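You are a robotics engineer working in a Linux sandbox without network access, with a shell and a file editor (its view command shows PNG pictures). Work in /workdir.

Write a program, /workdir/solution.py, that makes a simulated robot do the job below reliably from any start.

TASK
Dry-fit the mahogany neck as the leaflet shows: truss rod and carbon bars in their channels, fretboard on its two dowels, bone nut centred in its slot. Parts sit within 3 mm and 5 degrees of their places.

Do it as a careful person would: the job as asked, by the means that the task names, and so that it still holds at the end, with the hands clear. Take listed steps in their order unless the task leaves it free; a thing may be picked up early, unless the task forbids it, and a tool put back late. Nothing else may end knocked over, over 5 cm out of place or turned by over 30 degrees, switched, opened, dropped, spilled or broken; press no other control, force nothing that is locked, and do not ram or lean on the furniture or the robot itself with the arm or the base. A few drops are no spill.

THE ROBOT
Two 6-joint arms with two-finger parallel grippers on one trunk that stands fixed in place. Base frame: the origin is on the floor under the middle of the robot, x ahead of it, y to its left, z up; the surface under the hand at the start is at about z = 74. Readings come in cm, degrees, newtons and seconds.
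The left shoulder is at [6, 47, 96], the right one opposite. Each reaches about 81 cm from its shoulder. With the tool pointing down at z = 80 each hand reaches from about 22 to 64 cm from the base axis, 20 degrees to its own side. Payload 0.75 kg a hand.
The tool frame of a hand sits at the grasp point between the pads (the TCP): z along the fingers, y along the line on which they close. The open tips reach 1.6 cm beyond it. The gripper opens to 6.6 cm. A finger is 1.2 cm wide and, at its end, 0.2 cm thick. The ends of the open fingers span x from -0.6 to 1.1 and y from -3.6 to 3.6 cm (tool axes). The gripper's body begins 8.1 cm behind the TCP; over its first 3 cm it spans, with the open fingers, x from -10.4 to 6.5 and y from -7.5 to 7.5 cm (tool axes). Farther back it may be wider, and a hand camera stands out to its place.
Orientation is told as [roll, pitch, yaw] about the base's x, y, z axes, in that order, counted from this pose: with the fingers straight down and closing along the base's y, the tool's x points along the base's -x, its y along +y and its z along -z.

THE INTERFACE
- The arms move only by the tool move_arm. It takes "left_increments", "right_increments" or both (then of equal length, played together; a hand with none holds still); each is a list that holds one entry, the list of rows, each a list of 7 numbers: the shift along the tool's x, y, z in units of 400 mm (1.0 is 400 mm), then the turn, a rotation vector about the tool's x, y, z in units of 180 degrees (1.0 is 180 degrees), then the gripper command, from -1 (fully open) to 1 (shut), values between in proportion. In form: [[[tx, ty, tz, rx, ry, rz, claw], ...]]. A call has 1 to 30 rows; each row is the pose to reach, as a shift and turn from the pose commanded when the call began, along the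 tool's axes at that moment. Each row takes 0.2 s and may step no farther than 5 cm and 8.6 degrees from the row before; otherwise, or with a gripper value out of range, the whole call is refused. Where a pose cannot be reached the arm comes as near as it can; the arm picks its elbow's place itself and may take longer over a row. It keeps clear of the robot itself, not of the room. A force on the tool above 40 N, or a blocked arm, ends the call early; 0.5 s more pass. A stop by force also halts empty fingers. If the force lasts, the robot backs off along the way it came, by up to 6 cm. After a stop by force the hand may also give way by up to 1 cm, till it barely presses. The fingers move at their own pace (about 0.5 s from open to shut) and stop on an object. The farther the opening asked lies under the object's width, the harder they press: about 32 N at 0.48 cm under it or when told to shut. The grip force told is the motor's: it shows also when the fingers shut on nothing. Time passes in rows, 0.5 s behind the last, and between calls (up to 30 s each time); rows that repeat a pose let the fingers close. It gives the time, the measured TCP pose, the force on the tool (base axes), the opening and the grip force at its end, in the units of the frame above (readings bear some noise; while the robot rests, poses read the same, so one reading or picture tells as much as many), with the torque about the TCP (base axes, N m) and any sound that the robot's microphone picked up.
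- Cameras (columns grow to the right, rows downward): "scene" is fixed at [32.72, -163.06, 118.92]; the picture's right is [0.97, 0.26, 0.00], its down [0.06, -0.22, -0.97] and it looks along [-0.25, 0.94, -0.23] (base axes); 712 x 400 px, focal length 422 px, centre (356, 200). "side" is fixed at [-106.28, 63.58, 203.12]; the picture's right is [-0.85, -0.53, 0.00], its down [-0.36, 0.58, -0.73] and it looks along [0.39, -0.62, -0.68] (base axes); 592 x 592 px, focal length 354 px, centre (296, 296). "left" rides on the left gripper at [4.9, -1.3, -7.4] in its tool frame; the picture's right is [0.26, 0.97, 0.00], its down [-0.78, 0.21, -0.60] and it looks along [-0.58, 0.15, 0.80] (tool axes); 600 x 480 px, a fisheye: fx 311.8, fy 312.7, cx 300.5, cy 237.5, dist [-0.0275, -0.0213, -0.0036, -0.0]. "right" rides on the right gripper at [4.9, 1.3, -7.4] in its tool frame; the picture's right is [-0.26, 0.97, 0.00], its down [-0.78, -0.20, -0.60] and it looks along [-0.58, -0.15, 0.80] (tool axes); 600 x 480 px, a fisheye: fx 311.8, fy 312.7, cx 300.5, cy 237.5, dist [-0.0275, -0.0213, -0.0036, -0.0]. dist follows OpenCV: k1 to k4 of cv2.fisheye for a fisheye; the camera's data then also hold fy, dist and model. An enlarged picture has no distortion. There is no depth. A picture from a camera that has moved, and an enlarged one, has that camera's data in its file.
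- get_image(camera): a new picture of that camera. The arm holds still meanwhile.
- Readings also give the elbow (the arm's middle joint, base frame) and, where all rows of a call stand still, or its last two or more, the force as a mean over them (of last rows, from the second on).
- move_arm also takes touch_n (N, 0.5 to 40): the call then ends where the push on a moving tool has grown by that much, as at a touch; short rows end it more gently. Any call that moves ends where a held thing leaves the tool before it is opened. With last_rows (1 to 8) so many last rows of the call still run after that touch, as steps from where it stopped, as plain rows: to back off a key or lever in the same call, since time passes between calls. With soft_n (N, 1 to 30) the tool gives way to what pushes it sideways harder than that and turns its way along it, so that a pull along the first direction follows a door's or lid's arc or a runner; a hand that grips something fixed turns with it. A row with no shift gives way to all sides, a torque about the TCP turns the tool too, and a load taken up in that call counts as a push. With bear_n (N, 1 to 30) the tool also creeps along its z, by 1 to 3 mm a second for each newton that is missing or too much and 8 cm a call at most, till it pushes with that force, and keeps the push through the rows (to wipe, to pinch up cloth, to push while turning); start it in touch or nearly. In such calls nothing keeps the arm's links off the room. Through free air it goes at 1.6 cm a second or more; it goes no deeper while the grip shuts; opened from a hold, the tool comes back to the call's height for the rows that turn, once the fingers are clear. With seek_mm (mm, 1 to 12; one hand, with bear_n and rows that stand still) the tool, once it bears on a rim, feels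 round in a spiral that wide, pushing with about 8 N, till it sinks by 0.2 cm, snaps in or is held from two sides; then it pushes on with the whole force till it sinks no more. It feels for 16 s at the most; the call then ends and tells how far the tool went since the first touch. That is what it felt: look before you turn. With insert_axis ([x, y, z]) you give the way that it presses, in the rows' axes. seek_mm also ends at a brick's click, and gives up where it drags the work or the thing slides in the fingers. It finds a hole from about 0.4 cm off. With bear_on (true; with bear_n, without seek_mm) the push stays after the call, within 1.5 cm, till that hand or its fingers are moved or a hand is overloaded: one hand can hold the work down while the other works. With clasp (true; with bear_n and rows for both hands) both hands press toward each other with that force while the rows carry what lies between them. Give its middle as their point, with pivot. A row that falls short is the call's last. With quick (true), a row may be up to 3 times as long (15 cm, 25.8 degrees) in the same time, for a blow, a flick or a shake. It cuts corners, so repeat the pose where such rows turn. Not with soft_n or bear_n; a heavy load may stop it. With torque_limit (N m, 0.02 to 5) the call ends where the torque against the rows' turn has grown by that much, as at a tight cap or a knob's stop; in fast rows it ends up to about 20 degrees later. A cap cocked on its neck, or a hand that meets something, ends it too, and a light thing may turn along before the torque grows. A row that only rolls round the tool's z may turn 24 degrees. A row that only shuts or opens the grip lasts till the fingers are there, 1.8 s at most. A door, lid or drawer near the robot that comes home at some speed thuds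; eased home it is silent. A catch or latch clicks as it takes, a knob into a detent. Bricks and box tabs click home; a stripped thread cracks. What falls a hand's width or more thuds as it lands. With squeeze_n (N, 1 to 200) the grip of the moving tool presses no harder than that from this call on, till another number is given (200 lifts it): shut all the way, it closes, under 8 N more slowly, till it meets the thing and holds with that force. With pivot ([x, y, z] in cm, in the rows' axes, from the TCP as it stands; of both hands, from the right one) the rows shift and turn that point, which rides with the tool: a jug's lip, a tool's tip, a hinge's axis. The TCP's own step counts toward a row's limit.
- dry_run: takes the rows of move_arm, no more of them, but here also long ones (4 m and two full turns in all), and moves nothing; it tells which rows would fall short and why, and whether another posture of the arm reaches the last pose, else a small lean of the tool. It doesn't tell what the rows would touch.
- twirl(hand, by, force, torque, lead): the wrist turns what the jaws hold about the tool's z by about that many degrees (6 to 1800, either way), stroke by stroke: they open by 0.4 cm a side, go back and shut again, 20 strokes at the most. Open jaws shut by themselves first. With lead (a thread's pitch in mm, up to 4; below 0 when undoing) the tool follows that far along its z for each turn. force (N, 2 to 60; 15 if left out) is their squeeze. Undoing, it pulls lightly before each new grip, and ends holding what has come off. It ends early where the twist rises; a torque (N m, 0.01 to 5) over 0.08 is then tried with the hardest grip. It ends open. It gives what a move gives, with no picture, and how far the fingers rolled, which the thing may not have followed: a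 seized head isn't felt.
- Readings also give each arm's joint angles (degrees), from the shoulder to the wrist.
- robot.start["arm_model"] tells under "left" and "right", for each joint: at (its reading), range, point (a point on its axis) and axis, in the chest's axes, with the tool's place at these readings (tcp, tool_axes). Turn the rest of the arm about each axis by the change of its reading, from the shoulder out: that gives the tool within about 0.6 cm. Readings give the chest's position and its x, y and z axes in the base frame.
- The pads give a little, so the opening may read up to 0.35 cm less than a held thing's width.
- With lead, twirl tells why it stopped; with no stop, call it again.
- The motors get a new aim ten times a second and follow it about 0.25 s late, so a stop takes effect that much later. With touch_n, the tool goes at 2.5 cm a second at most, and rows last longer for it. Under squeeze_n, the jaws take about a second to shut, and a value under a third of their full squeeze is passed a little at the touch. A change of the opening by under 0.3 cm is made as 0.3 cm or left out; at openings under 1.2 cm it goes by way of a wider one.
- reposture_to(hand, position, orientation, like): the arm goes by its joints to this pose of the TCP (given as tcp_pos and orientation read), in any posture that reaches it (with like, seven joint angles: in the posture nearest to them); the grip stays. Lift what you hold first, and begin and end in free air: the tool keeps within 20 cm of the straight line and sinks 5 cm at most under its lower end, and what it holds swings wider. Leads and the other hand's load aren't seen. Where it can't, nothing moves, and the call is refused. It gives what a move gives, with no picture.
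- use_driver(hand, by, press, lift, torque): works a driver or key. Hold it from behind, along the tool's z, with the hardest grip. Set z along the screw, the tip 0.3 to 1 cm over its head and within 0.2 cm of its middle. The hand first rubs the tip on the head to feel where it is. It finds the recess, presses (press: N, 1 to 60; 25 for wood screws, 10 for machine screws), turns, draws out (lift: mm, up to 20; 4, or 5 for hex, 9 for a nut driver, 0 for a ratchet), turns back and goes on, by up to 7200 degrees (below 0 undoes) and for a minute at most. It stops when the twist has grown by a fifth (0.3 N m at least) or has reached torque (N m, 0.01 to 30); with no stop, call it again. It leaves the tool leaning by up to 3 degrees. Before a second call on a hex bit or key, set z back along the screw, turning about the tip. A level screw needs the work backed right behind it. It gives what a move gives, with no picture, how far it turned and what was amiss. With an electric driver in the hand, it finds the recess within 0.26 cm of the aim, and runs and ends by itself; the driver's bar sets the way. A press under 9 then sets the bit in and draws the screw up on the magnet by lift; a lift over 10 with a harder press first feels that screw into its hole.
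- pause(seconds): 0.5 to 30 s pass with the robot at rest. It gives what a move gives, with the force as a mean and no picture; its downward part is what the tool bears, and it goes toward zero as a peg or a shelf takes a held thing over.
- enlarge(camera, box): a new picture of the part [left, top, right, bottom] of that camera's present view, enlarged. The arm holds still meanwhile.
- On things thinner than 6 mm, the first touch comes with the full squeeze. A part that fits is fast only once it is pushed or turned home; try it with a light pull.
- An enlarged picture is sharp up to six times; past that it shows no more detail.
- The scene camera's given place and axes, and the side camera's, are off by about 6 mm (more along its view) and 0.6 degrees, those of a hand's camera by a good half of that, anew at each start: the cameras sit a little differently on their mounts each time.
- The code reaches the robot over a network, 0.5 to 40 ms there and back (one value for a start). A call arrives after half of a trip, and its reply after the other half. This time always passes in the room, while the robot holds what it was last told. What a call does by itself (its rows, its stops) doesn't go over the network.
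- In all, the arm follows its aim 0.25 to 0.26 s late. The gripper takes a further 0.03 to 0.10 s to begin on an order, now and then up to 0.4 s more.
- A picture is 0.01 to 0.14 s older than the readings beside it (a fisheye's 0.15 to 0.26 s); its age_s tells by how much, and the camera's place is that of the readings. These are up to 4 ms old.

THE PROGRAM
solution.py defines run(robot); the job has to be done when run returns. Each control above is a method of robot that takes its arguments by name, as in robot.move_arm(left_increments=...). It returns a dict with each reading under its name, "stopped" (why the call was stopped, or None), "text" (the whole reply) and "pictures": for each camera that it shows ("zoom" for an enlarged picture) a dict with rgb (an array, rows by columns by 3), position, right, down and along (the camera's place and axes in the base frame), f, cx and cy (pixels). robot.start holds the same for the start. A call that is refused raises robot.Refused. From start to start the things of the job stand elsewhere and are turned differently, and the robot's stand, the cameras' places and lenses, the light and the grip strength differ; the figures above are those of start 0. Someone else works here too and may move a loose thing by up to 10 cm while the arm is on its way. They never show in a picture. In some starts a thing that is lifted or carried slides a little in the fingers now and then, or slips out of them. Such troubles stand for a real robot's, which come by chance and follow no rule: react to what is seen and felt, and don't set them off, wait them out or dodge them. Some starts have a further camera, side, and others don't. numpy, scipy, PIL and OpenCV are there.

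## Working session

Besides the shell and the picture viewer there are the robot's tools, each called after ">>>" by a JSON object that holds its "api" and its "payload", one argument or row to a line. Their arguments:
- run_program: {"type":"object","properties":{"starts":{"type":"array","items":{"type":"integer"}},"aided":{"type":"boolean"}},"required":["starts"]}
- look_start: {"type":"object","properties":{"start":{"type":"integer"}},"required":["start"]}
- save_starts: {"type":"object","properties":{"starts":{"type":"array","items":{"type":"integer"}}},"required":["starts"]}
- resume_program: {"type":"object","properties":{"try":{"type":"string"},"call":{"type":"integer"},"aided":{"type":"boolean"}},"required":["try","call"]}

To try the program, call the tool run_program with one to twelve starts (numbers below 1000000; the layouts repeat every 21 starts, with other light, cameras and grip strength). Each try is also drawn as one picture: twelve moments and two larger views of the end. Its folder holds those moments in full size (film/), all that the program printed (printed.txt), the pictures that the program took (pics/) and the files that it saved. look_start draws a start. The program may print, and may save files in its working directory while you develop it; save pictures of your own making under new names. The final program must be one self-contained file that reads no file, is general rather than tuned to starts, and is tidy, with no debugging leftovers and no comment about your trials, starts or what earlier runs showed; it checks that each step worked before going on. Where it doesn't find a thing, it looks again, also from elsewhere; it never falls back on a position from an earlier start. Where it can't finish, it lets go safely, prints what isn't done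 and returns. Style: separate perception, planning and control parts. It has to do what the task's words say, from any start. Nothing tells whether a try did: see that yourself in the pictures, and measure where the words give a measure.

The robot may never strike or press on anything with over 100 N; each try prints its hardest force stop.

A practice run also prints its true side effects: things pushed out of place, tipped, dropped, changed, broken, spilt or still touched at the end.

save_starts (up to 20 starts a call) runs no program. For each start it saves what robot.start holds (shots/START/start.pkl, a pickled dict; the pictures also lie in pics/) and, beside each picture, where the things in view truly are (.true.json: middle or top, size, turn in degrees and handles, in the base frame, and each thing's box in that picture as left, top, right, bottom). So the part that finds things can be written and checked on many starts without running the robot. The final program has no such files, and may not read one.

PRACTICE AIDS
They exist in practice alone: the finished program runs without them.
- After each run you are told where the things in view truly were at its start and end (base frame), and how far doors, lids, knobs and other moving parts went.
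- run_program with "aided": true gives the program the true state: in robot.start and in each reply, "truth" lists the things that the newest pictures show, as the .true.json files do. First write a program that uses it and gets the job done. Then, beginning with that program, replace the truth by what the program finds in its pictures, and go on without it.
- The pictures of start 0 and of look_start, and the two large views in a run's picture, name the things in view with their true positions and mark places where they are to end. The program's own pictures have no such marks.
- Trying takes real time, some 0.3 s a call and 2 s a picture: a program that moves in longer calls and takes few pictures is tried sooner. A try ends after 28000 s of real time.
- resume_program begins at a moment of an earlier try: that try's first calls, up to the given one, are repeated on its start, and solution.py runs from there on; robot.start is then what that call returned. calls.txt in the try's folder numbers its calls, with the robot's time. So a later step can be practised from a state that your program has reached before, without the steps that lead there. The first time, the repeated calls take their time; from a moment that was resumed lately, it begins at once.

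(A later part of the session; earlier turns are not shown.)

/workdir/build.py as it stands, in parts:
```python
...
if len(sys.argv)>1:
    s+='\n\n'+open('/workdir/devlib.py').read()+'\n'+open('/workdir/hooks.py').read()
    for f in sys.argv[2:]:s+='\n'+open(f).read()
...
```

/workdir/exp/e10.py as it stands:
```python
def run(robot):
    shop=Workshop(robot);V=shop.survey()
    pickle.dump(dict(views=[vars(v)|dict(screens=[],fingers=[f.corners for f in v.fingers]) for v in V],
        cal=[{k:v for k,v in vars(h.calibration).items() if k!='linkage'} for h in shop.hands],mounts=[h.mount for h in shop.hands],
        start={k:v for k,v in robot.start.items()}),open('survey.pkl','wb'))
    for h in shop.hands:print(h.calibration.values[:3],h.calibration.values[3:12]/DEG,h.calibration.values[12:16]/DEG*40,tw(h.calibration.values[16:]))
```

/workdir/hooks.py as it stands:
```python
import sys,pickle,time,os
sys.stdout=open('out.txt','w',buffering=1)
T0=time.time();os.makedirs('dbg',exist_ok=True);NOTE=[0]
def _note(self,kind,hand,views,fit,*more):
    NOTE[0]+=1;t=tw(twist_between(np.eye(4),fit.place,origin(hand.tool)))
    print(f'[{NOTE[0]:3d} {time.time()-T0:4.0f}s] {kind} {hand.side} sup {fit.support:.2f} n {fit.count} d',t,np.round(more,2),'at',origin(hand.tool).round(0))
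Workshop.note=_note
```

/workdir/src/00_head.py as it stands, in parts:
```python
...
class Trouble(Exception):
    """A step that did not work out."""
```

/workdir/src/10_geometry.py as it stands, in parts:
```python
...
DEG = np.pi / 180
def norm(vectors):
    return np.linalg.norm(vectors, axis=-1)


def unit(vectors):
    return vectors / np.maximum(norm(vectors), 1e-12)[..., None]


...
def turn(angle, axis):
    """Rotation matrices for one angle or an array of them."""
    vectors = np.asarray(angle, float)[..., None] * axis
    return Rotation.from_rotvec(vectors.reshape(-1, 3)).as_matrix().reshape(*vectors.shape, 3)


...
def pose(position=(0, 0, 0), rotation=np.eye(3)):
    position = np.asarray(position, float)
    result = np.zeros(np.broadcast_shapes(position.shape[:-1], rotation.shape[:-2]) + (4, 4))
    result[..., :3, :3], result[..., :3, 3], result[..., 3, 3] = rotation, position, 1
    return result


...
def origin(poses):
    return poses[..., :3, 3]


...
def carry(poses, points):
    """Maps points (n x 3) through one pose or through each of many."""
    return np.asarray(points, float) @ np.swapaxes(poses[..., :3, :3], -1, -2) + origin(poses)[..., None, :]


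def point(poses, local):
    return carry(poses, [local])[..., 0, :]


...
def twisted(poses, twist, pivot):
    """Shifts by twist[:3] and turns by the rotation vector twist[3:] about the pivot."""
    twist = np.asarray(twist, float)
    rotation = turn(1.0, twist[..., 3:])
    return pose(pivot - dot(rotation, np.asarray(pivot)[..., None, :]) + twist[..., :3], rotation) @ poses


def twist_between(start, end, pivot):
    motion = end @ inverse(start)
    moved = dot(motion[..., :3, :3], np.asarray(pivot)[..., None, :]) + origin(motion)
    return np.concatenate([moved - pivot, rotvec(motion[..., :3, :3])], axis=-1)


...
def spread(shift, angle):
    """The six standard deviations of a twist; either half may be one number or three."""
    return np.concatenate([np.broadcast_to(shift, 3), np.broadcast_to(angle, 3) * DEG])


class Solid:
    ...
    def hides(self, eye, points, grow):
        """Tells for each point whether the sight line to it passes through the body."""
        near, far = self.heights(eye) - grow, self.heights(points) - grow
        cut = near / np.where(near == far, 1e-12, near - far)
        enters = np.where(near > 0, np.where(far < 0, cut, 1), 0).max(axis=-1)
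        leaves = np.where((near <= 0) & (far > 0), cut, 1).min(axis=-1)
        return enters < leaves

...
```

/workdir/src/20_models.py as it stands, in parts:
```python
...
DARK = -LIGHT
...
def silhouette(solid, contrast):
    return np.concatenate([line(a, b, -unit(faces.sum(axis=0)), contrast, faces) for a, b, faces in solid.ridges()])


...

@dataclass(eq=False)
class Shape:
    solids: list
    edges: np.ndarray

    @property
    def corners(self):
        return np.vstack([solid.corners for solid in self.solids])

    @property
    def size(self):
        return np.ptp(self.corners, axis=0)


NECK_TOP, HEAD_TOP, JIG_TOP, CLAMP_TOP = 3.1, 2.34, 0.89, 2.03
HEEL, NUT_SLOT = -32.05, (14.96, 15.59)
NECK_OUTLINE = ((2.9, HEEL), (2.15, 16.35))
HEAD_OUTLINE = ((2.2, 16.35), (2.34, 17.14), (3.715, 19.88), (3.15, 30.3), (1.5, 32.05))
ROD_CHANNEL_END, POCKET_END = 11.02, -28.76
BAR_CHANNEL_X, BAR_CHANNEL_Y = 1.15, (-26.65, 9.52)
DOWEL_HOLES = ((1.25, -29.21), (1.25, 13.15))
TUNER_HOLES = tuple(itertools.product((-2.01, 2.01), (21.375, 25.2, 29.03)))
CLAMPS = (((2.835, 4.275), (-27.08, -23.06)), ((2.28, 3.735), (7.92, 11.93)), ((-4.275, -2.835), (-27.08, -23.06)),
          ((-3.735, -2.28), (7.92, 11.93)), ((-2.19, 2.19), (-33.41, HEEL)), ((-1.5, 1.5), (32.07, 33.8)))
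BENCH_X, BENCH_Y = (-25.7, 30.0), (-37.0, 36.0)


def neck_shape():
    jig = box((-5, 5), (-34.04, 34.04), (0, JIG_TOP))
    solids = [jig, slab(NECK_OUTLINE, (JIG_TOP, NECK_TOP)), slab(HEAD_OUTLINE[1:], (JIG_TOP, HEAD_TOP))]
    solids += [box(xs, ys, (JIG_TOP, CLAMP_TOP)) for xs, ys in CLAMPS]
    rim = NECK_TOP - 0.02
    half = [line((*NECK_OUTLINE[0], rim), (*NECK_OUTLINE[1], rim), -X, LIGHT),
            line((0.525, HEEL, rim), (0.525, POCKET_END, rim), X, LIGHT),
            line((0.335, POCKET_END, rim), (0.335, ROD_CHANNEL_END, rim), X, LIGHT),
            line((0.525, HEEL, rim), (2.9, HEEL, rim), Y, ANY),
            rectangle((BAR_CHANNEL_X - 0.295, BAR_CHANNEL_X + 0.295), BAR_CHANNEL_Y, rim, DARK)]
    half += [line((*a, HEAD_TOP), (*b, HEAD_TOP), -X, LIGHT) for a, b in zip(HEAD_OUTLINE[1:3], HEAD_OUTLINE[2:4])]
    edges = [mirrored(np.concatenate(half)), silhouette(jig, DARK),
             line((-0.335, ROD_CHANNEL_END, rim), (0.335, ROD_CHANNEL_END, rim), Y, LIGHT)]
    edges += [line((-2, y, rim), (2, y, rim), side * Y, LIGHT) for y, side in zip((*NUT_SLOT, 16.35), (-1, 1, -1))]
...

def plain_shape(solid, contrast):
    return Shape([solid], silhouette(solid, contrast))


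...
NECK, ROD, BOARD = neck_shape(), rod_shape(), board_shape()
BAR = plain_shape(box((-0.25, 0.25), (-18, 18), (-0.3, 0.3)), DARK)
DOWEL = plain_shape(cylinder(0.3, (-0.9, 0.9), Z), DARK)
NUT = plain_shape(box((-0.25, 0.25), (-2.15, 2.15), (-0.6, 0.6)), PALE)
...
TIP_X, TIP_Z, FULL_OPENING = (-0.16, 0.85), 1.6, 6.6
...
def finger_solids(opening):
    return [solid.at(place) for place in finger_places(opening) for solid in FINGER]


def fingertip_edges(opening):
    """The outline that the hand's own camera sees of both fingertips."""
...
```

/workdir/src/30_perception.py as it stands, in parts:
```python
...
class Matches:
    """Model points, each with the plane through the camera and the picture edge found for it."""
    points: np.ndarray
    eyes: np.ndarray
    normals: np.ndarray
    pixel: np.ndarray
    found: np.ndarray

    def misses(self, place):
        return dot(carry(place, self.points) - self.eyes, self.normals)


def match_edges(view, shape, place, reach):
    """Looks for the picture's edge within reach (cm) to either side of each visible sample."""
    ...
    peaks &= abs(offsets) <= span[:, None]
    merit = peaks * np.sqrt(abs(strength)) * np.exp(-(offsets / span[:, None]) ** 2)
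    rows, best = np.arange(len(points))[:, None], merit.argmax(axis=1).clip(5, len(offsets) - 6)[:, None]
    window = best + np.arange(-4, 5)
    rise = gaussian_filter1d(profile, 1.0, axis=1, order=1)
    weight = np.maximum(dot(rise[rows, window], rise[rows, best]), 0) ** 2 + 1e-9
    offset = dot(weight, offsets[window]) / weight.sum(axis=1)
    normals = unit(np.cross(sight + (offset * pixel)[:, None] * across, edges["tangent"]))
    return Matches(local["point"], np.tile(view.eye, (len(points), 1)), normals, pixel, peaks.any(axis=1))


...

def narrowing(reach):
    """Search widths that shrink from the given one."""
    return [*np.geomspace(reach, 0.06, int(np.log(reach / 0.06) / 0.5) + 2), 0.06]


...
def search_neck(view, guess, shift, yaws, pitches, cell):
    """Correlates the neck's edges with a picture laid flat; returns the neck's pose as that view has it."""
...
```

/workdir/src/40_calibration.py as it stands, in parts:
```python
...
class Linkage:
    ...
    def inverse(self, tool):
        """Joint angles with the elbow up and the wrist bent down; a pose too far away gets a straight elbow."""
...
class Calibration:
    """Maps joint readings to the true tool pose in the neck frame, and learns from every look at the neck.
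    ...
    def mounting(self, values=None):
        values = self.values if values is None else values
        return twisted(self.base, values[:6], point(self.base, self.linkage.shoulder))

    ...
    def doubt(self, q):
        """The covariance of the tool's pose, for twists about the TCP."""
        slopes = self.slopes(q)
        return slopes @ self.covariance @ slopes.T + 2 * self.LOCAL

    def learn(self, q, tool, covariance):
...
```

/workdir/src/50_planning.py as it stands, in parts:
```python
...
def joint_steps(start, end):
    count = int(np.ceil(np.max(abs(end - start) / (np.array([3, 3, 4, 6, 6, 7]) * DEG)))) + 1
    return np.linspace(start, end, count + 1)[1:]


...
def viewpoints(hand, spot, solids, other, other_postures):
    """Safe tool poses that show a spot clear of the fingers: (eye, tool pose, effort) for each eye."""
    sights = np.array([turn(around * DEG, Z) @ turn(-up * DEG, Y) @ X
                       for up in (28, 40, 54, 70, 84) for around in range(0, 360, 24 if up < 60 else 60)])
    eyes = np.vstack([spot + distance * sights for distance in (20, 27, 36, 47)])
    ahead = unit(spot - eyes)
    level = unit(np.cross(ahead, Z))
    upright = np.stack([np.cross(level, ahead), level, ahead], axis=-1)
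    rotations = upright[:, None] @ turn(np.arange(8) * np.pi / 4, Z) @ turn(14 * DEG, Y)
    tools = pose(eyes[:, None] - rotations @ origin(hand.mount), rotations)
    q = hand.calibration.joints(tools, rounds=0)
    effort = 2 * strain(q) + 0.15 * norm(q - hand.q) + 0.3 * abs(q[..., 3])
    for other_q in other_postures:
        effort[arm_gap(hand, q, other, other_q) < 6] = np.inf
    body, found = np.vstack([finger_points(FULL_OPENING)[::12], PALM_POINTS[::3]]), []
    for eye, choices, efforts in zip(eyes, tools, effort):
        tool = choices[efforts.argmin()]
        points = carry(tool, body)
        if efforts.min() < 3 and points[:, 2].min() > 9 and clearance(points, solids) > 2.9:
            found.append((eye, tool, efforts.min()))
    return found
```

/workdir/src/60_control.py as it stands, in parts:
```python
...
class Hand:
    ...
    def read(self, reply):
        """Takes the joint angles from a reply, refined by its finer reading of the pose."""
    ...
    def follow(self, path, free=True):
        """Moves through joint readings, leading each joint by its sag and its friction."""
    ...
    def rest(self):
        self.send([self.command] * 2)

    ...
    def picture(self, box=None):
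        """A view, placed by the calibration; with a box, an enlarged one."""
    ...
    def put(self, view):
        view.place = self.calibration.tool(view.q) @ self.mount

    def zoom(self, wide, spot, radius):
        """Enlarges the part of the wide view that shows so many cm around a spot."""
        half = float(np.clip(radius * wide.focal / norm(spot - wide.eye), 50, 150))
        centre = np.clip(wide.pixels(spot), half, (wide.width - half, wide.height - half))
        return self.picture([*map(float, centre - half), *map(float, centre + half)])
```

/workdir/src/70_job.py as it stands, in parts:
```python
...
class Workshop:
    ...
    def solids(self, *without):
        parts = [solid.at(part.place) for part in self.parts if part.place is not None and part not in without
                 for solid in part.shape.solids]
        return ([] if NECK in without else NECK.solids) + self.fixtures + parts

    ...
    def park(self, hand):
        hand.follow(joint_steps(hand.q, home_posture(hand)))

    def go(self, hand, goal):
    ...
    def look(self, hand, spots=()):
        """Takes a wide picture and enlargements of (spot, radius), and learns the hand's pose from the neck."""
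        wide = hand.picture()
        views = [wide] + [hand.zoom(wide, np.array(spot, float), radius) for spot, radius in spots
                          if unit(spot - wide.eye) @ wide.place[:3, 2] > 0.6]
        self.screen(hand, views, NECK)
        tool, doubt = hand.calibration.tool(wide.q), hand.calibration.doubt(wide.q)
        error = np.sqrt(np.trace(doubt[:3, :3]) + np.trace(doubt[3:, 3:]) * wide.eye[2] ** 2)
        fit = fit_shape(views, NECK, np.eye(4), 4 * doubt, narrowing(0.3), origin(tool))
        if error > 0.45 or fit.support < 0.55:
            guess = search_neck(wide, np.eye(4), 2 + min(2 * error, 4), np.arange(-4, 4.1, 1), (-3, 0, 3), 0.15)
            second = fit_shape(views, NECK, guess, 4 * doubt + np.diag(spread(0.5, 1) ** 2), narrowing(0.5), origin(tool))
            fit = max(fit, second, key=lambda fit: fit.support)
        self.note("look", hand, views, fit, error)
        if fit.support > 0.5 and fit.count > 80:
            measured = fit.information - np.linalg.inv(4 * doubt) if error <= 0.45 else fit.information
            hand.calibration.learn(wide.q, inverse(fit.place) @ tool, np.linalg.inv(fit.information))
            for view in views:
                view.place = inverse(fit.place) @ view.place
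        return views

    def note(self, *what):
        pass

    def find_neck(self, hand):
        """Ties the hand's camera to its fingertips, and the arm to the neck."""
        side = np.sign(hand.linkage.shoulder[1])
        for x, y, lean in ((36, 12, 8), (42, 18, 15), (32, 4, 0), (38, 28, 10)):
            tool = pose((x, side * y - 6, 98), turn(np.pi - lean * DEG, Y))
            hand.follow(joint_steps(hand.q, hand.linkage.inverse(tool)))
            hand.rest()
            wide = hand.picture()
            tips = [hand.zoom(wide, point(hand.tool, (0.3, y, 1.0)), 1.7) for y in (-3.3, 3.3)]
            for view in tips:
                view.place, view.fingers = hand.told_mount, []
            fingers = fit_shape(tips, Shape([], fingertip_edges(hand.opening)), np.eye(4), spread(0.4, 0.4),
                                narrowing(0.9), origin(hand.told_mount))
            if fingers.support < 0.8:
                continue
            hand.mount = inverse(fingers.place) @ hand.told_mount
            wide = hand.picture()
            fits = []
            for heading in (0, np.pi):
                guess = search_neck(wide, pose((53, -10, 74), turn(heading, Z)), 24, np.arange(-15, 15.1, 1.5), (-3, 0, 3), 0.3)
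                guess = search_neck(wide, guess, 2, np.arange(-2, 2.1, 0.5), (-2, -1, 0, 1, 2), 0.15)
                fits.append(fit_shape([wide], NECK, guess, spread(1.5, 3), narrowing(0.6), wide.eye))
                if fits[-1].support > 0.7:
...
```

View /workdir/v/a.png

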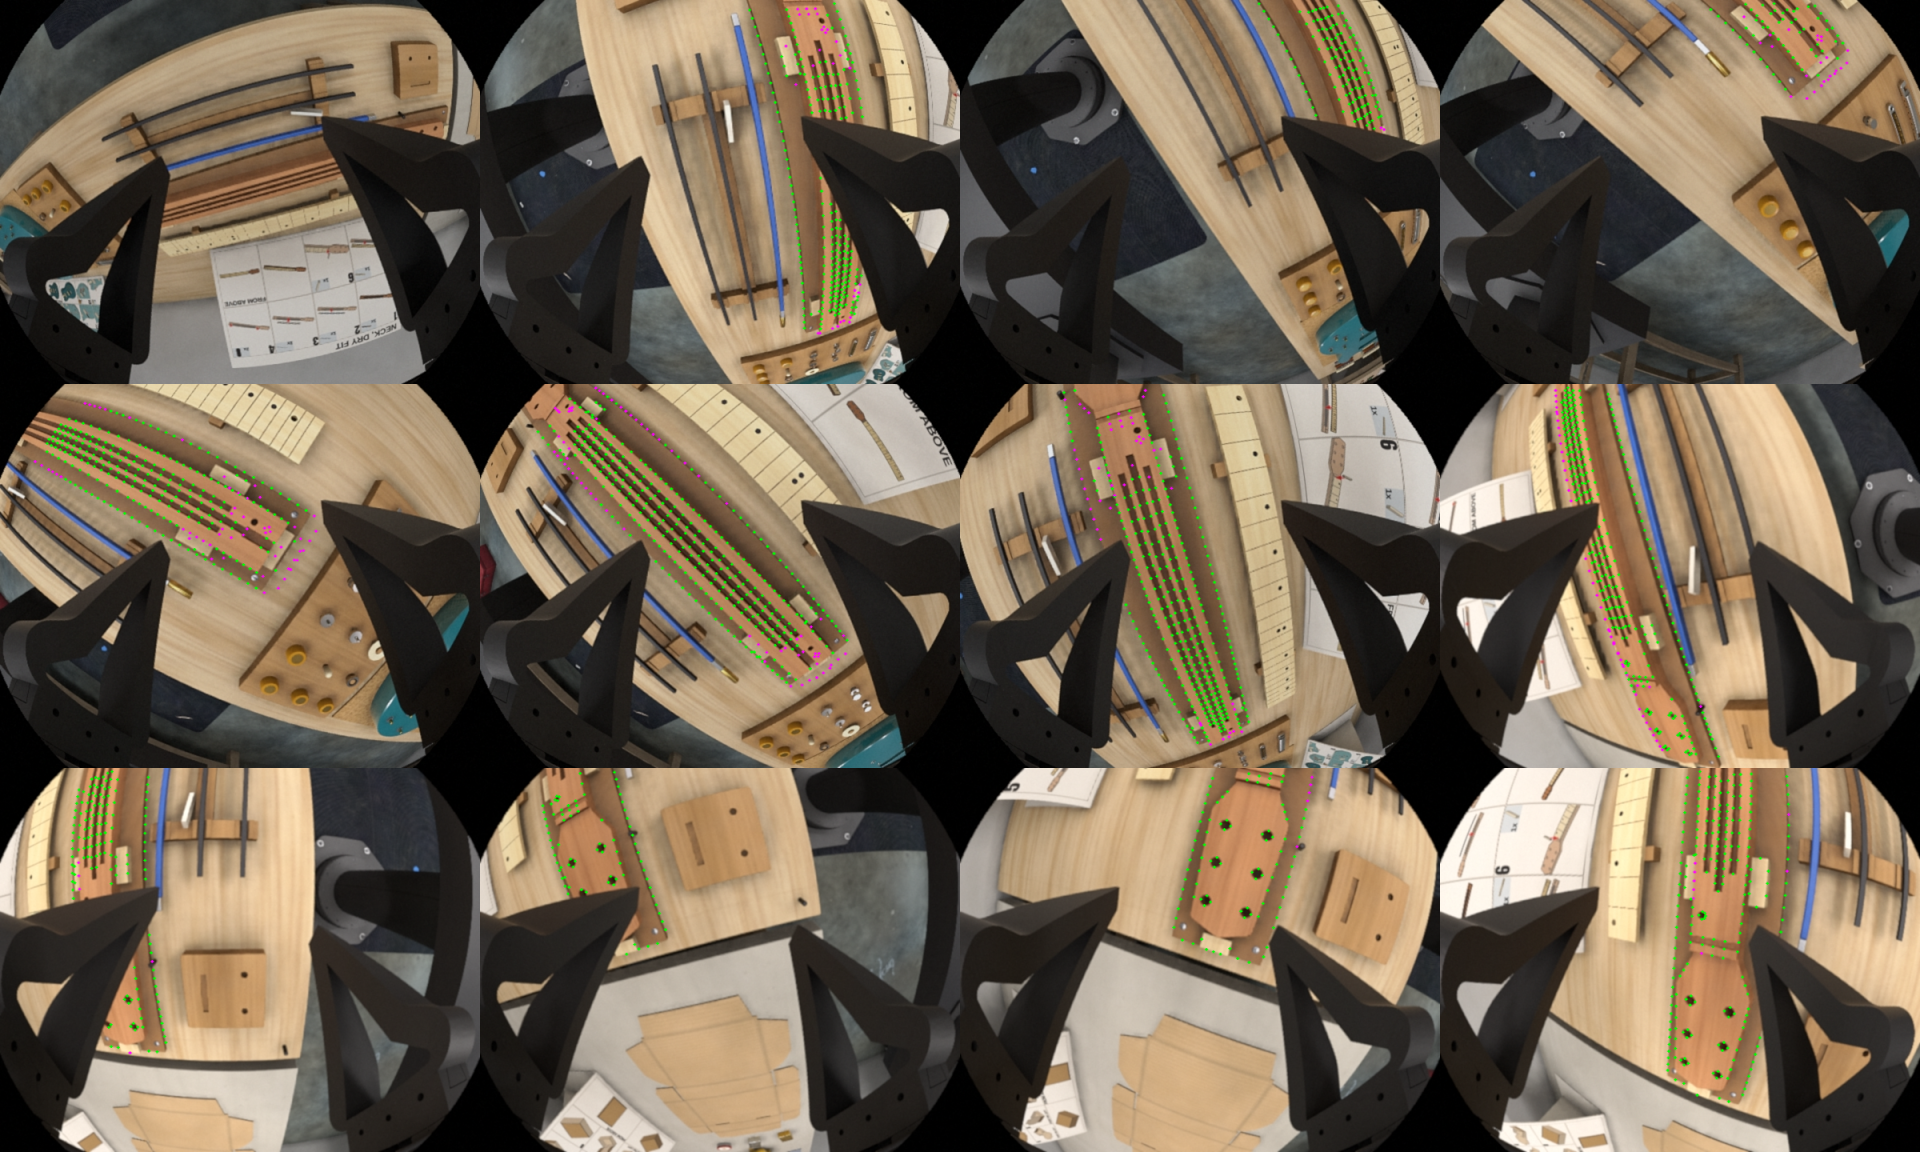

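```bash
cd /workdir; python3 - <<'E'
import re
def sub(f,a,b,n=1):
    s=open(f).read();assert a in s,(f,a);open(f,'w').write(s.replace(a,b,n))
P='src/30_perception.py'
sub(P,'''    found: np.ndarray

''','''    found: np.ndarray
    crosswise: np.ndarray

''')
sub(P,'''    return Matches(local["point"], np.tile(view.eye, (len(points), 1)), normals, pixel, peaks.any(axis=1))''',
'''    return Matches(local["point"], np.tile(view.eye, (len(points), 1)), normals, pixel, peaks.any(axis=1),
                   abs(local["tangent"] @ unit(shape.size == shape.size.max())) < 0.7)''')
s=open(P).read()
a=s.index('@dataclass\nclass Fit');b=s.index('def narrowing')
s=s[:a]+'''@dataclass
class Fit:
    """A pose, what the pictures tell about it (for twists about the pivot), and how well they bear it out."""
    place: np.ndarray
    information: np.ndarray
    support: float = 0.0
    count: int = 0
    cross_support: float = 0.0
    cross_count: int = 0

    @property
    def quality(self):
        """The share of edges that fit, lowered where the few edges across the shape's length do not."""
        return min(self.support, (self.cross_support * self.cross_count + 4) / (self.cross_count + 4) + 0.1)


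def fit_shape(views, shape, guess, doubt, reaches, pivot=None):
    """Moves a shape from its guessed pose onto the pictures' edges, searching ever nearer.

    The doubt is the guess's six standard deviations or its covariance.
    """
    pivot = origin(guess) if pivot is None else pivot
    prior = np.diag(doubt ** -2.0) if doubt.ndim == 1 else np.linalg.inv(doubt)
    place = guess
    for reach in reaches:
        groups = list(filter(None, (match_edges(view, shape, place, reach) for view in views)))
        if not groups:
            return Fit(guess, 0 * prior)
        matches = Matches(*(np.concatenate(column) for column in zip(*(vars(group).values() for group in groups))))
        noise, cross = np.hypot(0.4 * matches.pixel, 0.012), matches.crosswise
        share = np.minimum(0.5, 40 / np.where(cross, cross.sum(), (~cross).sum()))
        for shrink in (0.6, 0.4, 0.25, 0.2):
            misses = matches.misses(place)
            weights = matches.found * share / (np.maximum(noise, reach * shrink) ** 2 + misses ** 2)
            slopes = np.hstack([matches.normals, np.cross(carry(place, matches.points) - pivot, matches.normals)])
            information = slopes.T @ (weights[:, None] * slopes)
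            pull = slopes.T @ (weights * misses) + prior @ twist_between(guess, place, pivot)
            place = twisted(place, -np.linalg.solve(information + prior, pull), pivot)
    close = matches.found & (abs(matches.misses(place)) < 3 * noise)
    return Fit(place, information, close.mean(), len(close), close[cross].sum() / max(cross.sum(), 1), cross.sum())


'''+s[b:]
open(P,'w').write(s)
sub(P,'unit(shape.size == shape.size.max())','shape.axis')
sub('src/20_models.py','''    edges: np.ndarray

''','''    edges: np.ndarray
    axis: np.ndarray = field(default_factory=lambda: Y)

''')
sub('src/20_models.py','''def plain_shape(solid, contrast):
    return Shape([solid], silhouette(solid, contrast))''','''def plain_shape(solid, contrast, axis=Y):
    return Shape([solid], silhouette(solid, contrast), axis)''')
sub('src/20_models.py','(-0.9, 0.9), Z), DARK)','(-0.9, 0.9), Z), DARK, Z)')
L='src/50_planning.py'
sub(L,'''    for other_q in other_postures:
''','''    landmarks = carry(inverse(tools), [(0, y, NECK_TOP) for y in (-31, -26, -18, -8, 2, 10, 15, 22, 29)])
    shown = unit(landmarks - origin(hand.mount)) @ hand.mount[:3, 2] > 0.72
    for finger in finger_solids(FULL_OPENING):
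        shown &= ~finger.hides(origin(hand.mount), landmarks, 0.2)
    effort += 0.25 * (~shown).sum(axis=-1)
    for other_q in other_postures:
''')
sub(L,'efforts.min() < 3 ','efforts.min() < 5 ')
J='src/70_job.py'
s=open(J).read()
a=s.index('        tool, doubt = hand.cal');b=s.index('def run')
s=s[:a]+'''        tool, doubt = hand.calibration.tool(wide.q), hand.calibration.doubt(wide.q)
        error = np.sqrt(np.trace(doubt[:3, :3]) + np.trace(doubt[3:, 3:]) * wide.eye[2] ** 2)
        fit = fit_shape(views, NECK, np.eye(4), 4 * doubt, narrowing(0.3), origin(tool))
        if error > 0.45 or fit.quality < 0.6:
            guess = search_neck(wide, np.eye(4), 2 + min(2 * error, 4), np.arange(-4, 4.1, 1), (-3, 0, 3), 0.15)
            second = fit_shape(views, NECK, guess, 4 * doubt + np.diag(spread(0.5, 1) ** 2), narrowing(0.5), origin(tool))
            fit = max(fit, second, key=lambda fit: fit.quality)
        self.note("look", hand, views, fit, error)
        if fit.quality > 0.55 and fit.count > 120:
            covariance = np.linalg.inv(fit.information + np.diag(spread(3, 6) ** -2))
            hand.calibration.learn(wide.q, inverse(fit.place) @ tool, covariance)
            for view in views:
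                hand.put(view)
        return views

    def note(self, *what):
        pass

    def calibrate_camera(self, hand):
        """Finds the camera's true place on the hand from the fingertips in its picture."""
        wide = hand.picture()
        tips = [hand.zoom(wide, point(hand.tool, (0.3, y, 1.0)), 1.7) for y in (-3.3, 3.3)]
        for view in tips:
            view.place, view.fingers = hand.told_mount, []
        fit = fit_shape(tips, Shape([], fingertip_edges(hand.opening)), np.eye(4), spread(0.4, 0.4), narrowing(0.9),
                        origin(hand.told_mount))
        hand.mount = inverse(fit.place) @ hand.told_mount
        return fit.support > 0.8

    def sight_neck(self, hand, guesses, shift):
        """Starts the hand's calibration afresh from a search for the neck; returns the fit."""
        wide, fits = hand.picture(), []
        for guess in guesses:
            guess = search_neck(wide, guess, shift, np.arange(-15, 15.1, 1.5), (-3, 0, 3), 0.3)
            guess = search_neck(wide, guess, 3, np.arange(-2, 2.1, 0.5), (-2, -1, 0, 1, 2), 0.15)
            fits.append(fit_shape([wide], NECK, guess, spread(1.5, 3), narrowing(0.6), wide.eye))
            if fits[-1].quality > 0.75:
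                break
        fit = max(fits, key=lambda fit: fit.support + fit.quality)
        self.note("first", hand, [wide], fit)
        if fit.support > 0.55 and fit.count > 120:
            neck = inverse(hand.calibration.mounting()) @ fit.place
            seen = inverse(fit.place) @ hand.calibration.tool(wide.q)
            level = pose((*origin(neck)[:2], 74), turn(np.arctan2(neck[1, 0], neck[0, 0]), Z))
            hand.calibration = Calibration(hand.linkage, inverse(level))
            hand.calibration.learn(wide.q, seen, np.diag(spread(0.2, 0.4) ** 2))
        return fit

    def find_neck(self, hand):
        """Ties the hand's camera to its fingertips, and the arm to the neck."""
        side = np.sign(hand.linkage.shoulder[1])
        for x, y, lean in ((38, 12, 8), (42, 20, 15), (32, 4, 0), (38, 28, 10)):
            hand.calibration = Calibration(hand.linkage, np.eye(4))
            tool = pose((x, side * y - 8, 98), turn(np.pi - lean * DEG, Y))
            hand.follow(joint_steps(hand.q, hand.linkage.inverse(tool)))
            hand.rest()
            if not self.calibrate_camera(hand):
                continue
            self.sight_neck(hand, [pose((53, -10, 74), turn(heading, Z)) for heading in (0, np.pi)], 24)
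            if not hand.calibration.tools:
                continue
            self.view_from_above(hand, np.array([-2, 14 * self.end_of(hand), NECK_TOP]))
            fit = self.sight_neck(hand, [np.eye(4)], 12)
            if fit.quality > 0.65 and fit.cross_count > 25:
                return
        raise Trouble("the neck was not found")

    def end_of(self, hand):
        """+1 for the hand at the neck's head, -1 for the one at its heel."""
        return np.sign(hand.linkage.shoulder[1] * hand.calibration.base[1, 1])

    def view_from_above(self, hand, spot, distance=30):
        other = self.other(hand)
        options = viewpoints(hand, spot, self.solids(), other, [other.q])
        if not options:
            raise Trouble(f"the {hand.side} hand has no view of the bench")
        eye, tool, _ = min(options, key=lambda o: o[2] + abs(norm(o[0] - spot) - distance) / 8 - 5 * unit(o[0] - spot)[2])
        self.go(hand, tool)
        hand.rest()

    def survey(self):
        """Pictures of the whole bench, each place from several sides."""
        views = []
        for hand in self.hands:
            self.park(self.other(hand))
            if not hand.calibration.tools:
                self.find_neck(hand)
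            for x, y in ((0, 24), (8, 8), (6, -6), (-9, -6), (-13, 10), (-12, 26), (8, 26)):
                spot = np.array([x, y * self.end_of(hand), 0.0])
                self.view_from_above(hand, spot)
                across = hand.tool[:3, 1] * (1, 1, 0)
                views += self.look(hand, [(spot + 8 * across, 12), (spot - 8 * across, 12)])
        return views


'''+s[b:]
open(J,'w').write(s)
sub('hooks.py',"sup {fit.support:.2f} n {fit.count}","sup {fit.support:.2f}/{fit.count} x {fit.cross_support:.2f}/{fit.cross_count}")
E
cat > sub.py <<'E'
import glob
def F(k):return glob.glob(f'/workdir/src/{k}*')[0] if k[0].isdigit() else '/workdir/'+k
def sub(k,a,b,n=1):
    f=F(k);s=open(f).read();assert a in s,(f,a);open(f,'w').write(s.replace(a,b,n))
def cut(k,a,b,new):
    "replace from marker a up to (not including) marker b; b=None -> end"
    f=F(k);s=open(f).read();i=s.index(a);j=len(s) if b is None else s.index(b,i+1);open(f,'w').write(s[:i]+new+s[j:])
def add(k,new):open(F(k),'a').write(new)
E
python3 build.py dev exp/e10.py
```

```text
(no output)
```

>>> {"api": "run_program", "payload": {
  "starts": [5,6,18,7]
}}

```text
start 5: the program crashed; ended at 55 s after 37 calls; force stops 0; side effects: none; picture: runs/016_start5/film.png
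truly, at the start (base frame, cm): blue truss rod middle [49.9, -21.6, 75.8], turned -93.0 degrees; carbon bar middle [41.5, -21.2, 75.7], turned -93.0 degrees; carbon bar middle [45.7, -21.4, 75.7], turned -93.0 degrees; dotted fretboard middle [69.5, -21.9, 75.7], turned -90.0 degrees; black dowel middle [37.0, 18.0, 74.9], turned 50.0 degrees; black dowel middle [52.6, 5.7, 74.9], turned 41.0 degrees; bone top nut middle [47.7, -10.7, 75.5], turned -96.0 degrees; dowel block middle [44.5, 9.0, 75.0], turned -90.0 degrees; rod rest middle [45.7, -21.4, 74.8], turned -93.0 degrees; mahogany neck middle [58.0, -15.4, 76.0], turned -90.0 degrees; brown pickup box lid flap middle [54.5, 31.2, 74.1], turned to 0.0 degrees (shut 90.0, open 0.0)
truly, at the end (base frame, cm): blue truss rod middle [49.9, -21.6, 75.8], turned -93.0 degrees; carbon bar middle [41.5, -21.2, 75.7], turned -93.0 degrees; carbon bar middle [45.7, -21.4, 75.7], turned -93.0 degrees; dotted fretboard middle [69.5, -21.9, 75.7], turned -90.0 degrees; black dowel middle [37.0, 18.0, 74.9], turned 50.0 degrees; black dowel middle [52.6, 5.7, 74.9], turned 41.0 degrees; bone top nut middle [47.7, -10.7, 75.5], turned -96.0 degrees; mahogany neck middle [58.0, -15.4, 76.0], turned -90.0 degrees; rod rest middle [45.7, -21.4, 74.8], turned -93.0 degrees; fretboard rest middle [69.5, -21.9, 74.7], turned -90.0 degrees; brown pickup box right lid wing middle [43.2, 40.7, 74.1], turned to 0.0 degrees (shut 90.0, open 0.0); brown pickup box right back ear middle [42.2, 51.4, 74.1], turned to 0.0 degrees (shut 90.0, open 0.0); neck leaflet middle [86.4, -16.6, 87.3], turned -95.0 degrees; gold speed knob middle [48.5, -57.3, 76.5], turned 90.0 degrees; gold speed knob middle [42.7, -57.3, 76.5], turned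 90.0 degrees; brown pickup box right side middle [42.2, 62.2, 74.1], turned to 0.0 degrees (shut 90.0, open 0.0)
truly, parts that move: brown pickup box lid flap turns from 90 (shut) to 0 (open) degrees: 0 at the start, 0 to 0 on the way, 0 at the end; brown pickup box right lid wing turns from 90 (shut) to 0 (open) degrees: 0 at the start, 0 to 0 on the way, 0 at the end; brown pickup box right back ear turns from 90 (shut) to 0 (open) degrees: 0 at the start, 0 to 0 on the way, 0 at the end; brown pickup box right side turns from 90 (shut) to 0 (open) degrees: 0 at the start, 0 to 0 on the way, 0 at the end; brown pickup box lid turns from 90 (shut) to 0 (open) degrees: 0 at the start, 0 to 0 on the way, 0 at the end; brown pickup box back wall turns from 90 (shut) to 0 (open) degrees: -0 at the start, -0 to -0 on the way, -0 at the end
Traceback (most recent call last):
  File "solution.py", line 1072, in run
    shop=Workshop(robot);V=shop.survey()
                           ~~~~~~~~~~~^^
  File "solution.py", line 1016, in survey
    self.find_neck(hand)
    ~~~~~~~~~~~~~~^^^^^^
  File "solution.py", line 995, in find_neck
    raise Trouble("the neck was not found")
<run_path>.Trouble: the neck was not found

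start 6: the program crashed; ended at 48 s after 37 calls; force stops 0; side effects: none; picture: runs/016_start6/film.png
truly, at the start (base frame, cm): blue truss rod middle [41.5, -3.3, 75.8], turned -91.0 degrees; carbon bar middle [33.1, -3.2, 75.7], turned -91.0 degrees; carbon bar middle [37.3, -3.2, 75.7], turned -91.0 degrees; dotted fretboard middle [64.1, -2.0, 75.7], turned -91.0 degrees; black dowel middle [45.4, 20.0, 74.9], turned 20.0 degrees; black dowel middle [32.9, 19.4, 74.9], turned -76.0 degrees; bone top nut middle [62.0, 11.3, 76.6], turned -54.0 degrees; dowel block middle [39.5, 29.0, 75.0], turned -90.0 degrees; rod rest middle [37.3, -3.2, 74.8], turned -91.0 degrees; gold speed knob middle [37.7, -37.3, 76.5], turned 90.0 degrees; mahogany neck middle [53.0, 4.6, 76.0], turned -90.0 degrees; gold speed knob middle [43.5, -37.3, 76.5], turned 90.0 degrees; gold speed knob middle [37.7, -42.5, 76.5], turned 90.0 degrees; cream switch tip middle [43.5, -42.5, 77.0], turned 90.0 degrees; tailpiece stud middle [54.5, -37.5, 76.3], turned 90.0 degrees; brown pickup box lid flap middle [49.5, 51.2, 74.1], turned to 0.0 degrees (shut 90.0, open 0.0)
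truly, at the end (base frame, cm): blue truss rod middle [41.5, -3.3, 75.8], turned -91.0 degrees; carbon bar middle [33.1, -3.2, 75.7], turned -91.0 degrees; carbon bar middle [37.3, -3.2, 75.7], turned -91.0 degrees; dotted fretboard middle [64.1, -2.0, 75.7], turned -91.0 degrees; black dowel middle [32.9, 19.4, 74.9], turned -76.0 degrees; bone top nut middle [62.0, 11.3, 76.6], turned -54.0 degrees; rod rest middle [37.3, -3.2, 74.8], turned -91.0 degrees; mahogany neck middle [53.0, 4.6, 76.0], turned -90.0 degrees; fretboard rest middle [64.1, -2.0, 74.7], turned -91.0 degrees; dowel block middle [39.5, 29.0, 75.0], turned -90.0 degrees; tailpiece stud middle [54.5, -37.5, 76.3], turned 90.0 degrees; brown pickup box right lid wing middle [38.3, 60.7, 74.1], turned to 0.0 degrees (shut 90.0, open 0.0); hardware board middle [50.5, -42.5, 75.4], turned -90.0 degrees; brown pickup box lid flap middle [49.5, 51.2, 74.1], turned to 0.0 degrees (shut 90.0, open 0.0); gold speed knob middle [37.7, -42.5, 76.5], turned 90.0 degrees; brass-saddled bridge middle [59.3, -42.5, 76.4], turned 0.0 degrees
truly, parts that move: brown pickup box lid flap turns from 90 (shut) to 0 (open) degrees: 0 at the start, 0 to 0 on the way, 0 at the end; brown pickup box right lid wing turns from 90 (shut) to 0 (open) degrees: 0 at the start, 0 to 0 on the way, 0 at the end; brown pickup box lid turns from 90 (shut) to 0 (open) degrees: 0 at the start, 0 to 0 on the way, 0 at the end; brown pickup box right back ear turns from 90 (shut) to 0 (open) degrees: 0 at the start, 0 to 0 on the way, 0 at the end
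Traceback (most recent call last):
  File "solution.py", line 1072, in run
    shop=Workshop(robot);V=shop.survey()
                           ~~~~~~~~~~~^^
  File "solution.py", line 1016, in survey
    self.find_neck(hand)
    ~~~~~~~~~~~~~~^^^^^^
  File "solution.py", line 995, in find_neck
    raise Trouble("the neck was not found")
<run_path>.Trouble: the neck was not found

start 18: the program crashed; ended at 49 s after 37 calls; force stops 0; side effects: none; picture: runs/016_start18/film.png
truly, at the start (base frame, cm): blue truss rod middle [43.8, -20.2, 75.8], turned -87.0 degrees; carbon bar middle [35.5, -20.7, 75.7], turned -87.0 degrees; carbon bar middle [39.7, -20.5, 75.7], turned -87.0 degrees; dotted fretboard middle [63.8, -28.8, 75.7], turned -90.0 degrees; black dowel middle [45.4, 11.9, 74.9], turned 150.0 degrees; black dowel middle [30.0, 7.8, 74.9], turned 160.0 degrees; bone top nut middle [60.7, -12.9, 75.5], turned 82.0 degrees; rod rest middle [39.7, -20.5, 74.8], turned -87.0 degrees; dowel block middle [39.5, 9.0, 75.0], turned -90.0 degrees; mahogany neck middle [53.0, -15.4, 76.0], turned -90.0 degrees; gold speed knob middle [37.7, -57.3, 76.5], turned 90.0 degrees; gold speed knob middle [43.5, -57.3, 76.5], turned 90.0 degrees; fretboard rest middle [63.8, -28.8, 74.7], turned -90.0 degrees; thumbwheel post middle [49.3, -57.5, 76.5], turned 90.0 degrees; gold speed knob middle [37.7, -62.5, 76.5], turned 90.0 degrees; cream switch tip middle [43.5, -62.5, 77.0], turned 90.0 degrees
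truly, at the end (base frame, cm): blue truss rod middle [43.8, -20.2, 75.8], turned -87.0 degrees; carbon bar middle [35.5, -20.7, 75.7], turned -87.0 degrees; carbon bar middle [39.7, -20.5, 75.7], turned -87.0 degrees; dotted fretboard middle [63.8, -28.8, 75.7], turned -90.0 degrees; black dowel middle [45.4, 11.9, 74.9], turned 150.0 degrees; black dowel middle [30.0, 7.8, 74.9], turned 160.0 degrees; bone top nut middle [60.7, -12.9, 75.5], turned 82.0 degrees; mahogany neck middle [53.0, -15.4, 76.0], turned -90.0 degrees; fretboard rest middle [63.8, -28.8, 74.7], turned -90.0 degrees; rod rest middle [39.7, -20.5, 74.8], turned -87.0 degrees; brown pickup box right lid wing middle [38.3, 40.7, 74.1], turned to 0.0 degrees (shut 90.0, open 0.0); brown pickup box right back ear middle [37.2, 51.4, 74.1], turned to 0.0 degrees (shut 90.0, open 0.0); brown pickup box lid middle [49.5, 41.0, 74.1], turned to 0.0 degrees (shut 90.0, open 0.0); brown pickup box right side middle [37.2, 62.2, 74.1], turned to 0.0 degrees (shut 90.0, open 0.0); brown pickup box lid flap middle [49.5, 31.2, 74.1], turned to 0.0 degrees (shut 90.0, open 0.0); brown pickup box back wall middle [49.5, 51.3, 74.1], turned to -0.0 degrees (shut 90.0, open 0.0)
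truly, parts that move: brown pickup box right lid wing turns from 90 (shut) to 0 (open) degrees: 0 at the start, 0 to 0 on the way, 0 at the end; brown pickup box right back ear turns from 90 (shut) to 0 (open) degrees: 0 at the start, 0 to 0 on the way, 0 at the end; brown pickup box lid turns from 90 (shut) to 0 (open) degrees: 0 at the start, 0 to 0 on the way, 0 at the end; brown pickup box right side turns from 90 (shut) to 0 (open) degrees: 0 at the start, 0 to 0 on the way, 0 at the end; brown pickup box lid flap turns from 90 (shut) to 0 (open) degrees: 0 at the start, 0 to 0 on the way, 0 at the end; brown pickup box back wall turns from 90 (shut) to 0 (open) degrees: -0 at the start, -0 to -0 on the way, -0 at the end
Traceback (most recent call last):
  File "solution.py", line 1072, in run
    shop=Workshop(robot);V=shop.survey()
                           ~~~~~~~~~~~^^
  File "solution.py", line 1016, in survey
    self.find_neck(hand)
    ~~~~~~~~~~~~~~^^^^^^
  File "solution.py", line 995, in find_neck
    raise Trouble("the neck was not found")
<run_path>.Trouble: the neck was not found

start 7: the program crashed; ended at 61 s after 38 calls; force stops 0; side effects: none; picture: runs/016_start7/film.png
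truly, at the start (base frame, cm): blue truss rod middle [54.5, -22.0, 75.8], turned -86.0 degrees; carbon bar middle [46.1, -22.5, 75.7], turned -86.0 degrees; carbon bar middle [50.3, -22.2, 75.7], turned -86.0 degrees; dotted fretboard middle [74.9, -28.6, 75.7], turned -86.0 degrees; black dowel middle [47.6, 2.5, 74.9], turned -54.0 degrees; black dowel middle [48.2, -21.7, 74.9], turned 15.0 degrees; bone top nut middle [47.4, 16.9, 74.6], turned 24.0 degrees; dowel block middle [49.5, 9.0, 75.0], turned -90.0 degrees; rod rest middle [50.3, -22.2, 74.8], turned -86.0 degrees; mahogany neck middle [63.0, -15.4, 76.0], turned -90.0 degrees; gold speed knob middle [47.7, -57.3, 76.5], turned 90.0 degrees; brown pickup box lid flap middle [59.5, 31.2, 74.1], turned to 0.0 degrees (shut 90.0, open 0.0); gold speed knob middle [53.5, -57.3, 76.5], turned 90.0 degrees
truly, at the end (base frame, cm): blue truss rod middle [54.5, -22.0, 75.8], turned -86.0 degrees; carbon bar middle [46.1, -22.5, 75.7], turned -86.0 degrees; carbon bar middle [50.3, -22.2, 75.7], turned -86.0 degrees; dotted fretboard middle [74.9, -28.6, 75.7], turned -86.0 degrees; black dowel middle [47.6, 2.5, 74.9], turned -54.0 degrees; black dowel middle [48.2, -21.7, 74.9], turned 15.0 degrees; bone top nut middle [47.4, 16.9, 74.6], turned 24.0 degrees; rod rest middle [50.3, -22.2, 74.8], turned -86.0 degrees; mahogany neck middle [63.0, -15.4, 76.0], turned -90.0 degrees; fretboard rest middle [74.9, -28.6, 74.7], turned -86.0 degrees; tailpiece stud middle [64.5, -57.5, 76.3], turned 90.0 degrees; brown pickup box right lid wing middle [48.2, 40.7, 74.1], turned to 0.0 degrees (shut 90.0, open 0.0); brown pickup box right back ear middle [47.2, 51.4, 74.1], turned to 0.0 degrees (shut 90.0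, open 0.0); hardware board middle [60.5, -62.5, 75.4], turned -90.0 degrees; stop tailpiece middle [73.9, -62.5, 76.5], turned 0.0 degrees; brown pickup box right side middle [47.2, 62.2, 74.1], turned to 0.0 degrees (shut 90.0, open 0.0)
truly, parts that move: brown pickup box lid flap turns from 90 (shut) to 0 (open) degrees: 0 at the start, 0 to 0 on the way, 0 at the end; brown pickup box right lid wing turns from 90 (shut) to 0 (open) degrees: 0 at the start, 0 to 0 on the way, 0 at the end; brown pickup box right back ear turns from 90 (shut) to 0 (open) degrees: 0 at the start, 0 to 0 on the way, 0 at the end; brown pickup box right side turns from 90 (shut) to 0 (open) degrees: 0 at the start, 0 to 0 on the way, 0 at the end; brown pickup box lid turns from 90 (shut) to 0 (open) degrees: 0 at the start, 0 to 0 on the way, 0 at the end; brown pickup box back wall turns from 90 (shut) to 0 (open) degrees: -0 at the start, -0 to -0 on the way, -0 at the end
Traceback (most recent call last):
  File "solution.py", line 1072, in run
    shop=Workshop(robot);V=shop.survey()
                           ~~~~~~~~~~~^^
  File "solution.py", line 1016, in survey
    self.find_neck(hand)
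    ~~~~~~~~~~~~~~^^^^^^
  File "solution.py", line 995, in find_neck
    raise Trouble("the neck was not found")
<run_path>.Trouble: the neck was not found
```

```bash
cd /workdir; cut -c1-150 runs/01[6-9]*/out.txt
```

```text
[  1   11s] first right sup 0.99/237 x 0.50/4 d [ 51.594 -16.447  74.711   0.97   -1.003  -0.411] [] at [ 38. -20.  98.]
[  2   16s] first right sup 0.97/390 x 0.67/9 d [-0.005 -0.09   0.065 -0.135 -0.421  0.346] [] at [ -1. -10.  22.]
[  3   23s] first right sup 0.97/353 x 0.92/13 d [ 51.655 -16.461  74.922   0.966  -1.032  -0.138] [] at [ 42. -28.  98.]
[  4   28s] first right sup 0.97/389 x 0.67/9 d [ 0.034  0.015 -0.099 -0.408 -0.458  0.083] [] at [ -1. -10.  22.]
[  5   33s] first right sup 0.93/190 x 1.00/2 d [ 51.405 -17.467  74.353   1.729  -1.149  -0.082] [] at [ 32. -12.  98.]
[  6   38s] first right sup 0.97/391 x 0.67/9 d [-0.031  0.322  0.343 -0.595  0.131 -0.267] [] at [ -1. -10.  22.]
[  7   44s] first right sup 0.95/247 x 0.69/16 d [ 51.054 -16.701  75.196   0.842  -1.506  -0.107] [] at [ 38. -36.  98.]
[  8   48s] first right sup 0.97/391 x 0.67/9 d [ 0.044  0.353  0.06  -0.535 -0.216 -0.114] [] at [ -1. -10.  21.]
[  1   10s] first right sup 0.90/209 x 0.50/2 d [ 59.773 -10.059  73.181  -1.534   0.659   3.478] [] at [ 38. -20.  98.]
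[  2   16s] first right sup 0.93/332 x 0.57/7 d [-0.346 -1.206  0.483  0.666  0.904  0.249] [] at [ -3. -13.  22.]
[  3   24s] first right sup 0.94/313 x 0.83/6 d [60.346 -9.766 73.038 -1.897  1.226  3.188] [] at [ 42. -28.  98.]
[  4   28s] first right sup 0.93/339 x 0.57/7 d [ 0.159 -0.943 -0.018  1.072  0.678  0.605] [] at [ -3. -13.  22.]
[  5   35s] first right sup 0.82/175 x 1.00/1 d [ 59.163 -10.543  73.457  -0.871   0.169   4.144] [] at [ 32. -12.  98.]
[  6   40s] first right sup 0.93/334 x 0.57/7 d [-0.896 -1.461  0.626  0.114  1.334 -0.509] [] at [ -3. -13.  22.]
[  7   46s] first right sup 0.87/191 x 0.67/12 d [ 60.198 -11.221  72.783  -0.582   1.023   3.857] [] at [ 38. -36.  98.]
[  8   50s] first right sup 0.93/338 x 0.57/7 d [ 0.662 -0.914  0.358  0.037  1.113 -0.225] [] at [ -3. -13.  22.]
[  1    7s] first right sup 0.96/224 x 0.94/17 d [50.881  7.694 75.386 -2.297 -1.834  0.231] [] at [ 38. -20.  98.]
[  2   13s] first right sup 0.98/340 x 0.50/4 d [-0.226  0.341  0.224 -0.163 -0.058 -0.22 ] [] at [ -5. -17.  21.]
[  3   21s] first right sup 0.98/250 x 0.88/17 d [51.76   7.944 74.86  -2.361 -1.159  0.458] [] at [ 42. -28.  98.]
[  4   26s] first right sup 0.98/340 x 0.50/4 d [-0.494  0.414  0.129 -0.331 -0.409 -0.385] [] at [ -5. -17.  21.]
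[  5   32s] first right sup 0.88/170 x 0.60/5 d [49.759  7.378 75.818 -2.249 -2.714 -0.06 ] [] at [ 32. -12.  98.]
[  6   37s] first right sup 0.98/341 x 0.60/5 d [-0.005  0.597  0.475  0.093  0.246 -0.117] [] at [ -5. -17.  21.]
[  7   42s] first right sup 1.00/162 x 1.00/15 d [52.102  8.141 74.252 -2.664 -0.87   0.542] [] at [ 38. -36.  98.]
[  8   47s] first right sup 0.98/343 x 0.60/5 d [-0.666  0.586  0.468 -0.243 -0.14  -0.427] [] at [ -5. -17.  21.]
[  1   10s] first right sup 0.79/160 x 1.00/1 d [ 62.871 -19.141  73.449   0.702  -0.187   0.44 ] [] at [ 38. -20.  98.]
[  2   17s] first right sup 0.96/349 x 0.76/17 d [ 0.388  3.239  0.464 -2.522  0.775 -4.506] [] at [-6. -9. 30.]
[  3   24s] first right sup 0.85/216 x 0.60/5 d [ 62.945 -15.647  73.298  -2.317   0.505  -3.399] [] at [ 42. -28.  98.]
[  4   29s] first right sup 0.98/341 x 0.60/5 d [ 0.47   0.498  0.966 -0.105  1.01   0.326] [] at [ -5. -16.  21.]
[  5   35s] first right sup 0.84/148 x 0.67/3 d [ 61.751 -18.499  74.388  -0.145  -1.059   0.57 ] [] at [ 32. -12.  98.]
[  6   41s] first right sup 0.91/340 x 0.35/17 d [ 0.222  4.44   0.043 -1.189  0.412 -4.348] [] at [-6. -9. 30.]
[  7   48s] first right sup 0.85/145 x 0.60/5 d [ 62.792 -16.291  73.01   -2.16    0.714  -3.231] [] at [ 38. -36.  98.]
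[  8   52s] first right sup 0.97/355 x 0.60/5 d [0.323 1.31  1.072 0.015 1.183 0.32 ] [] at [ -5. -16.  21.]
```

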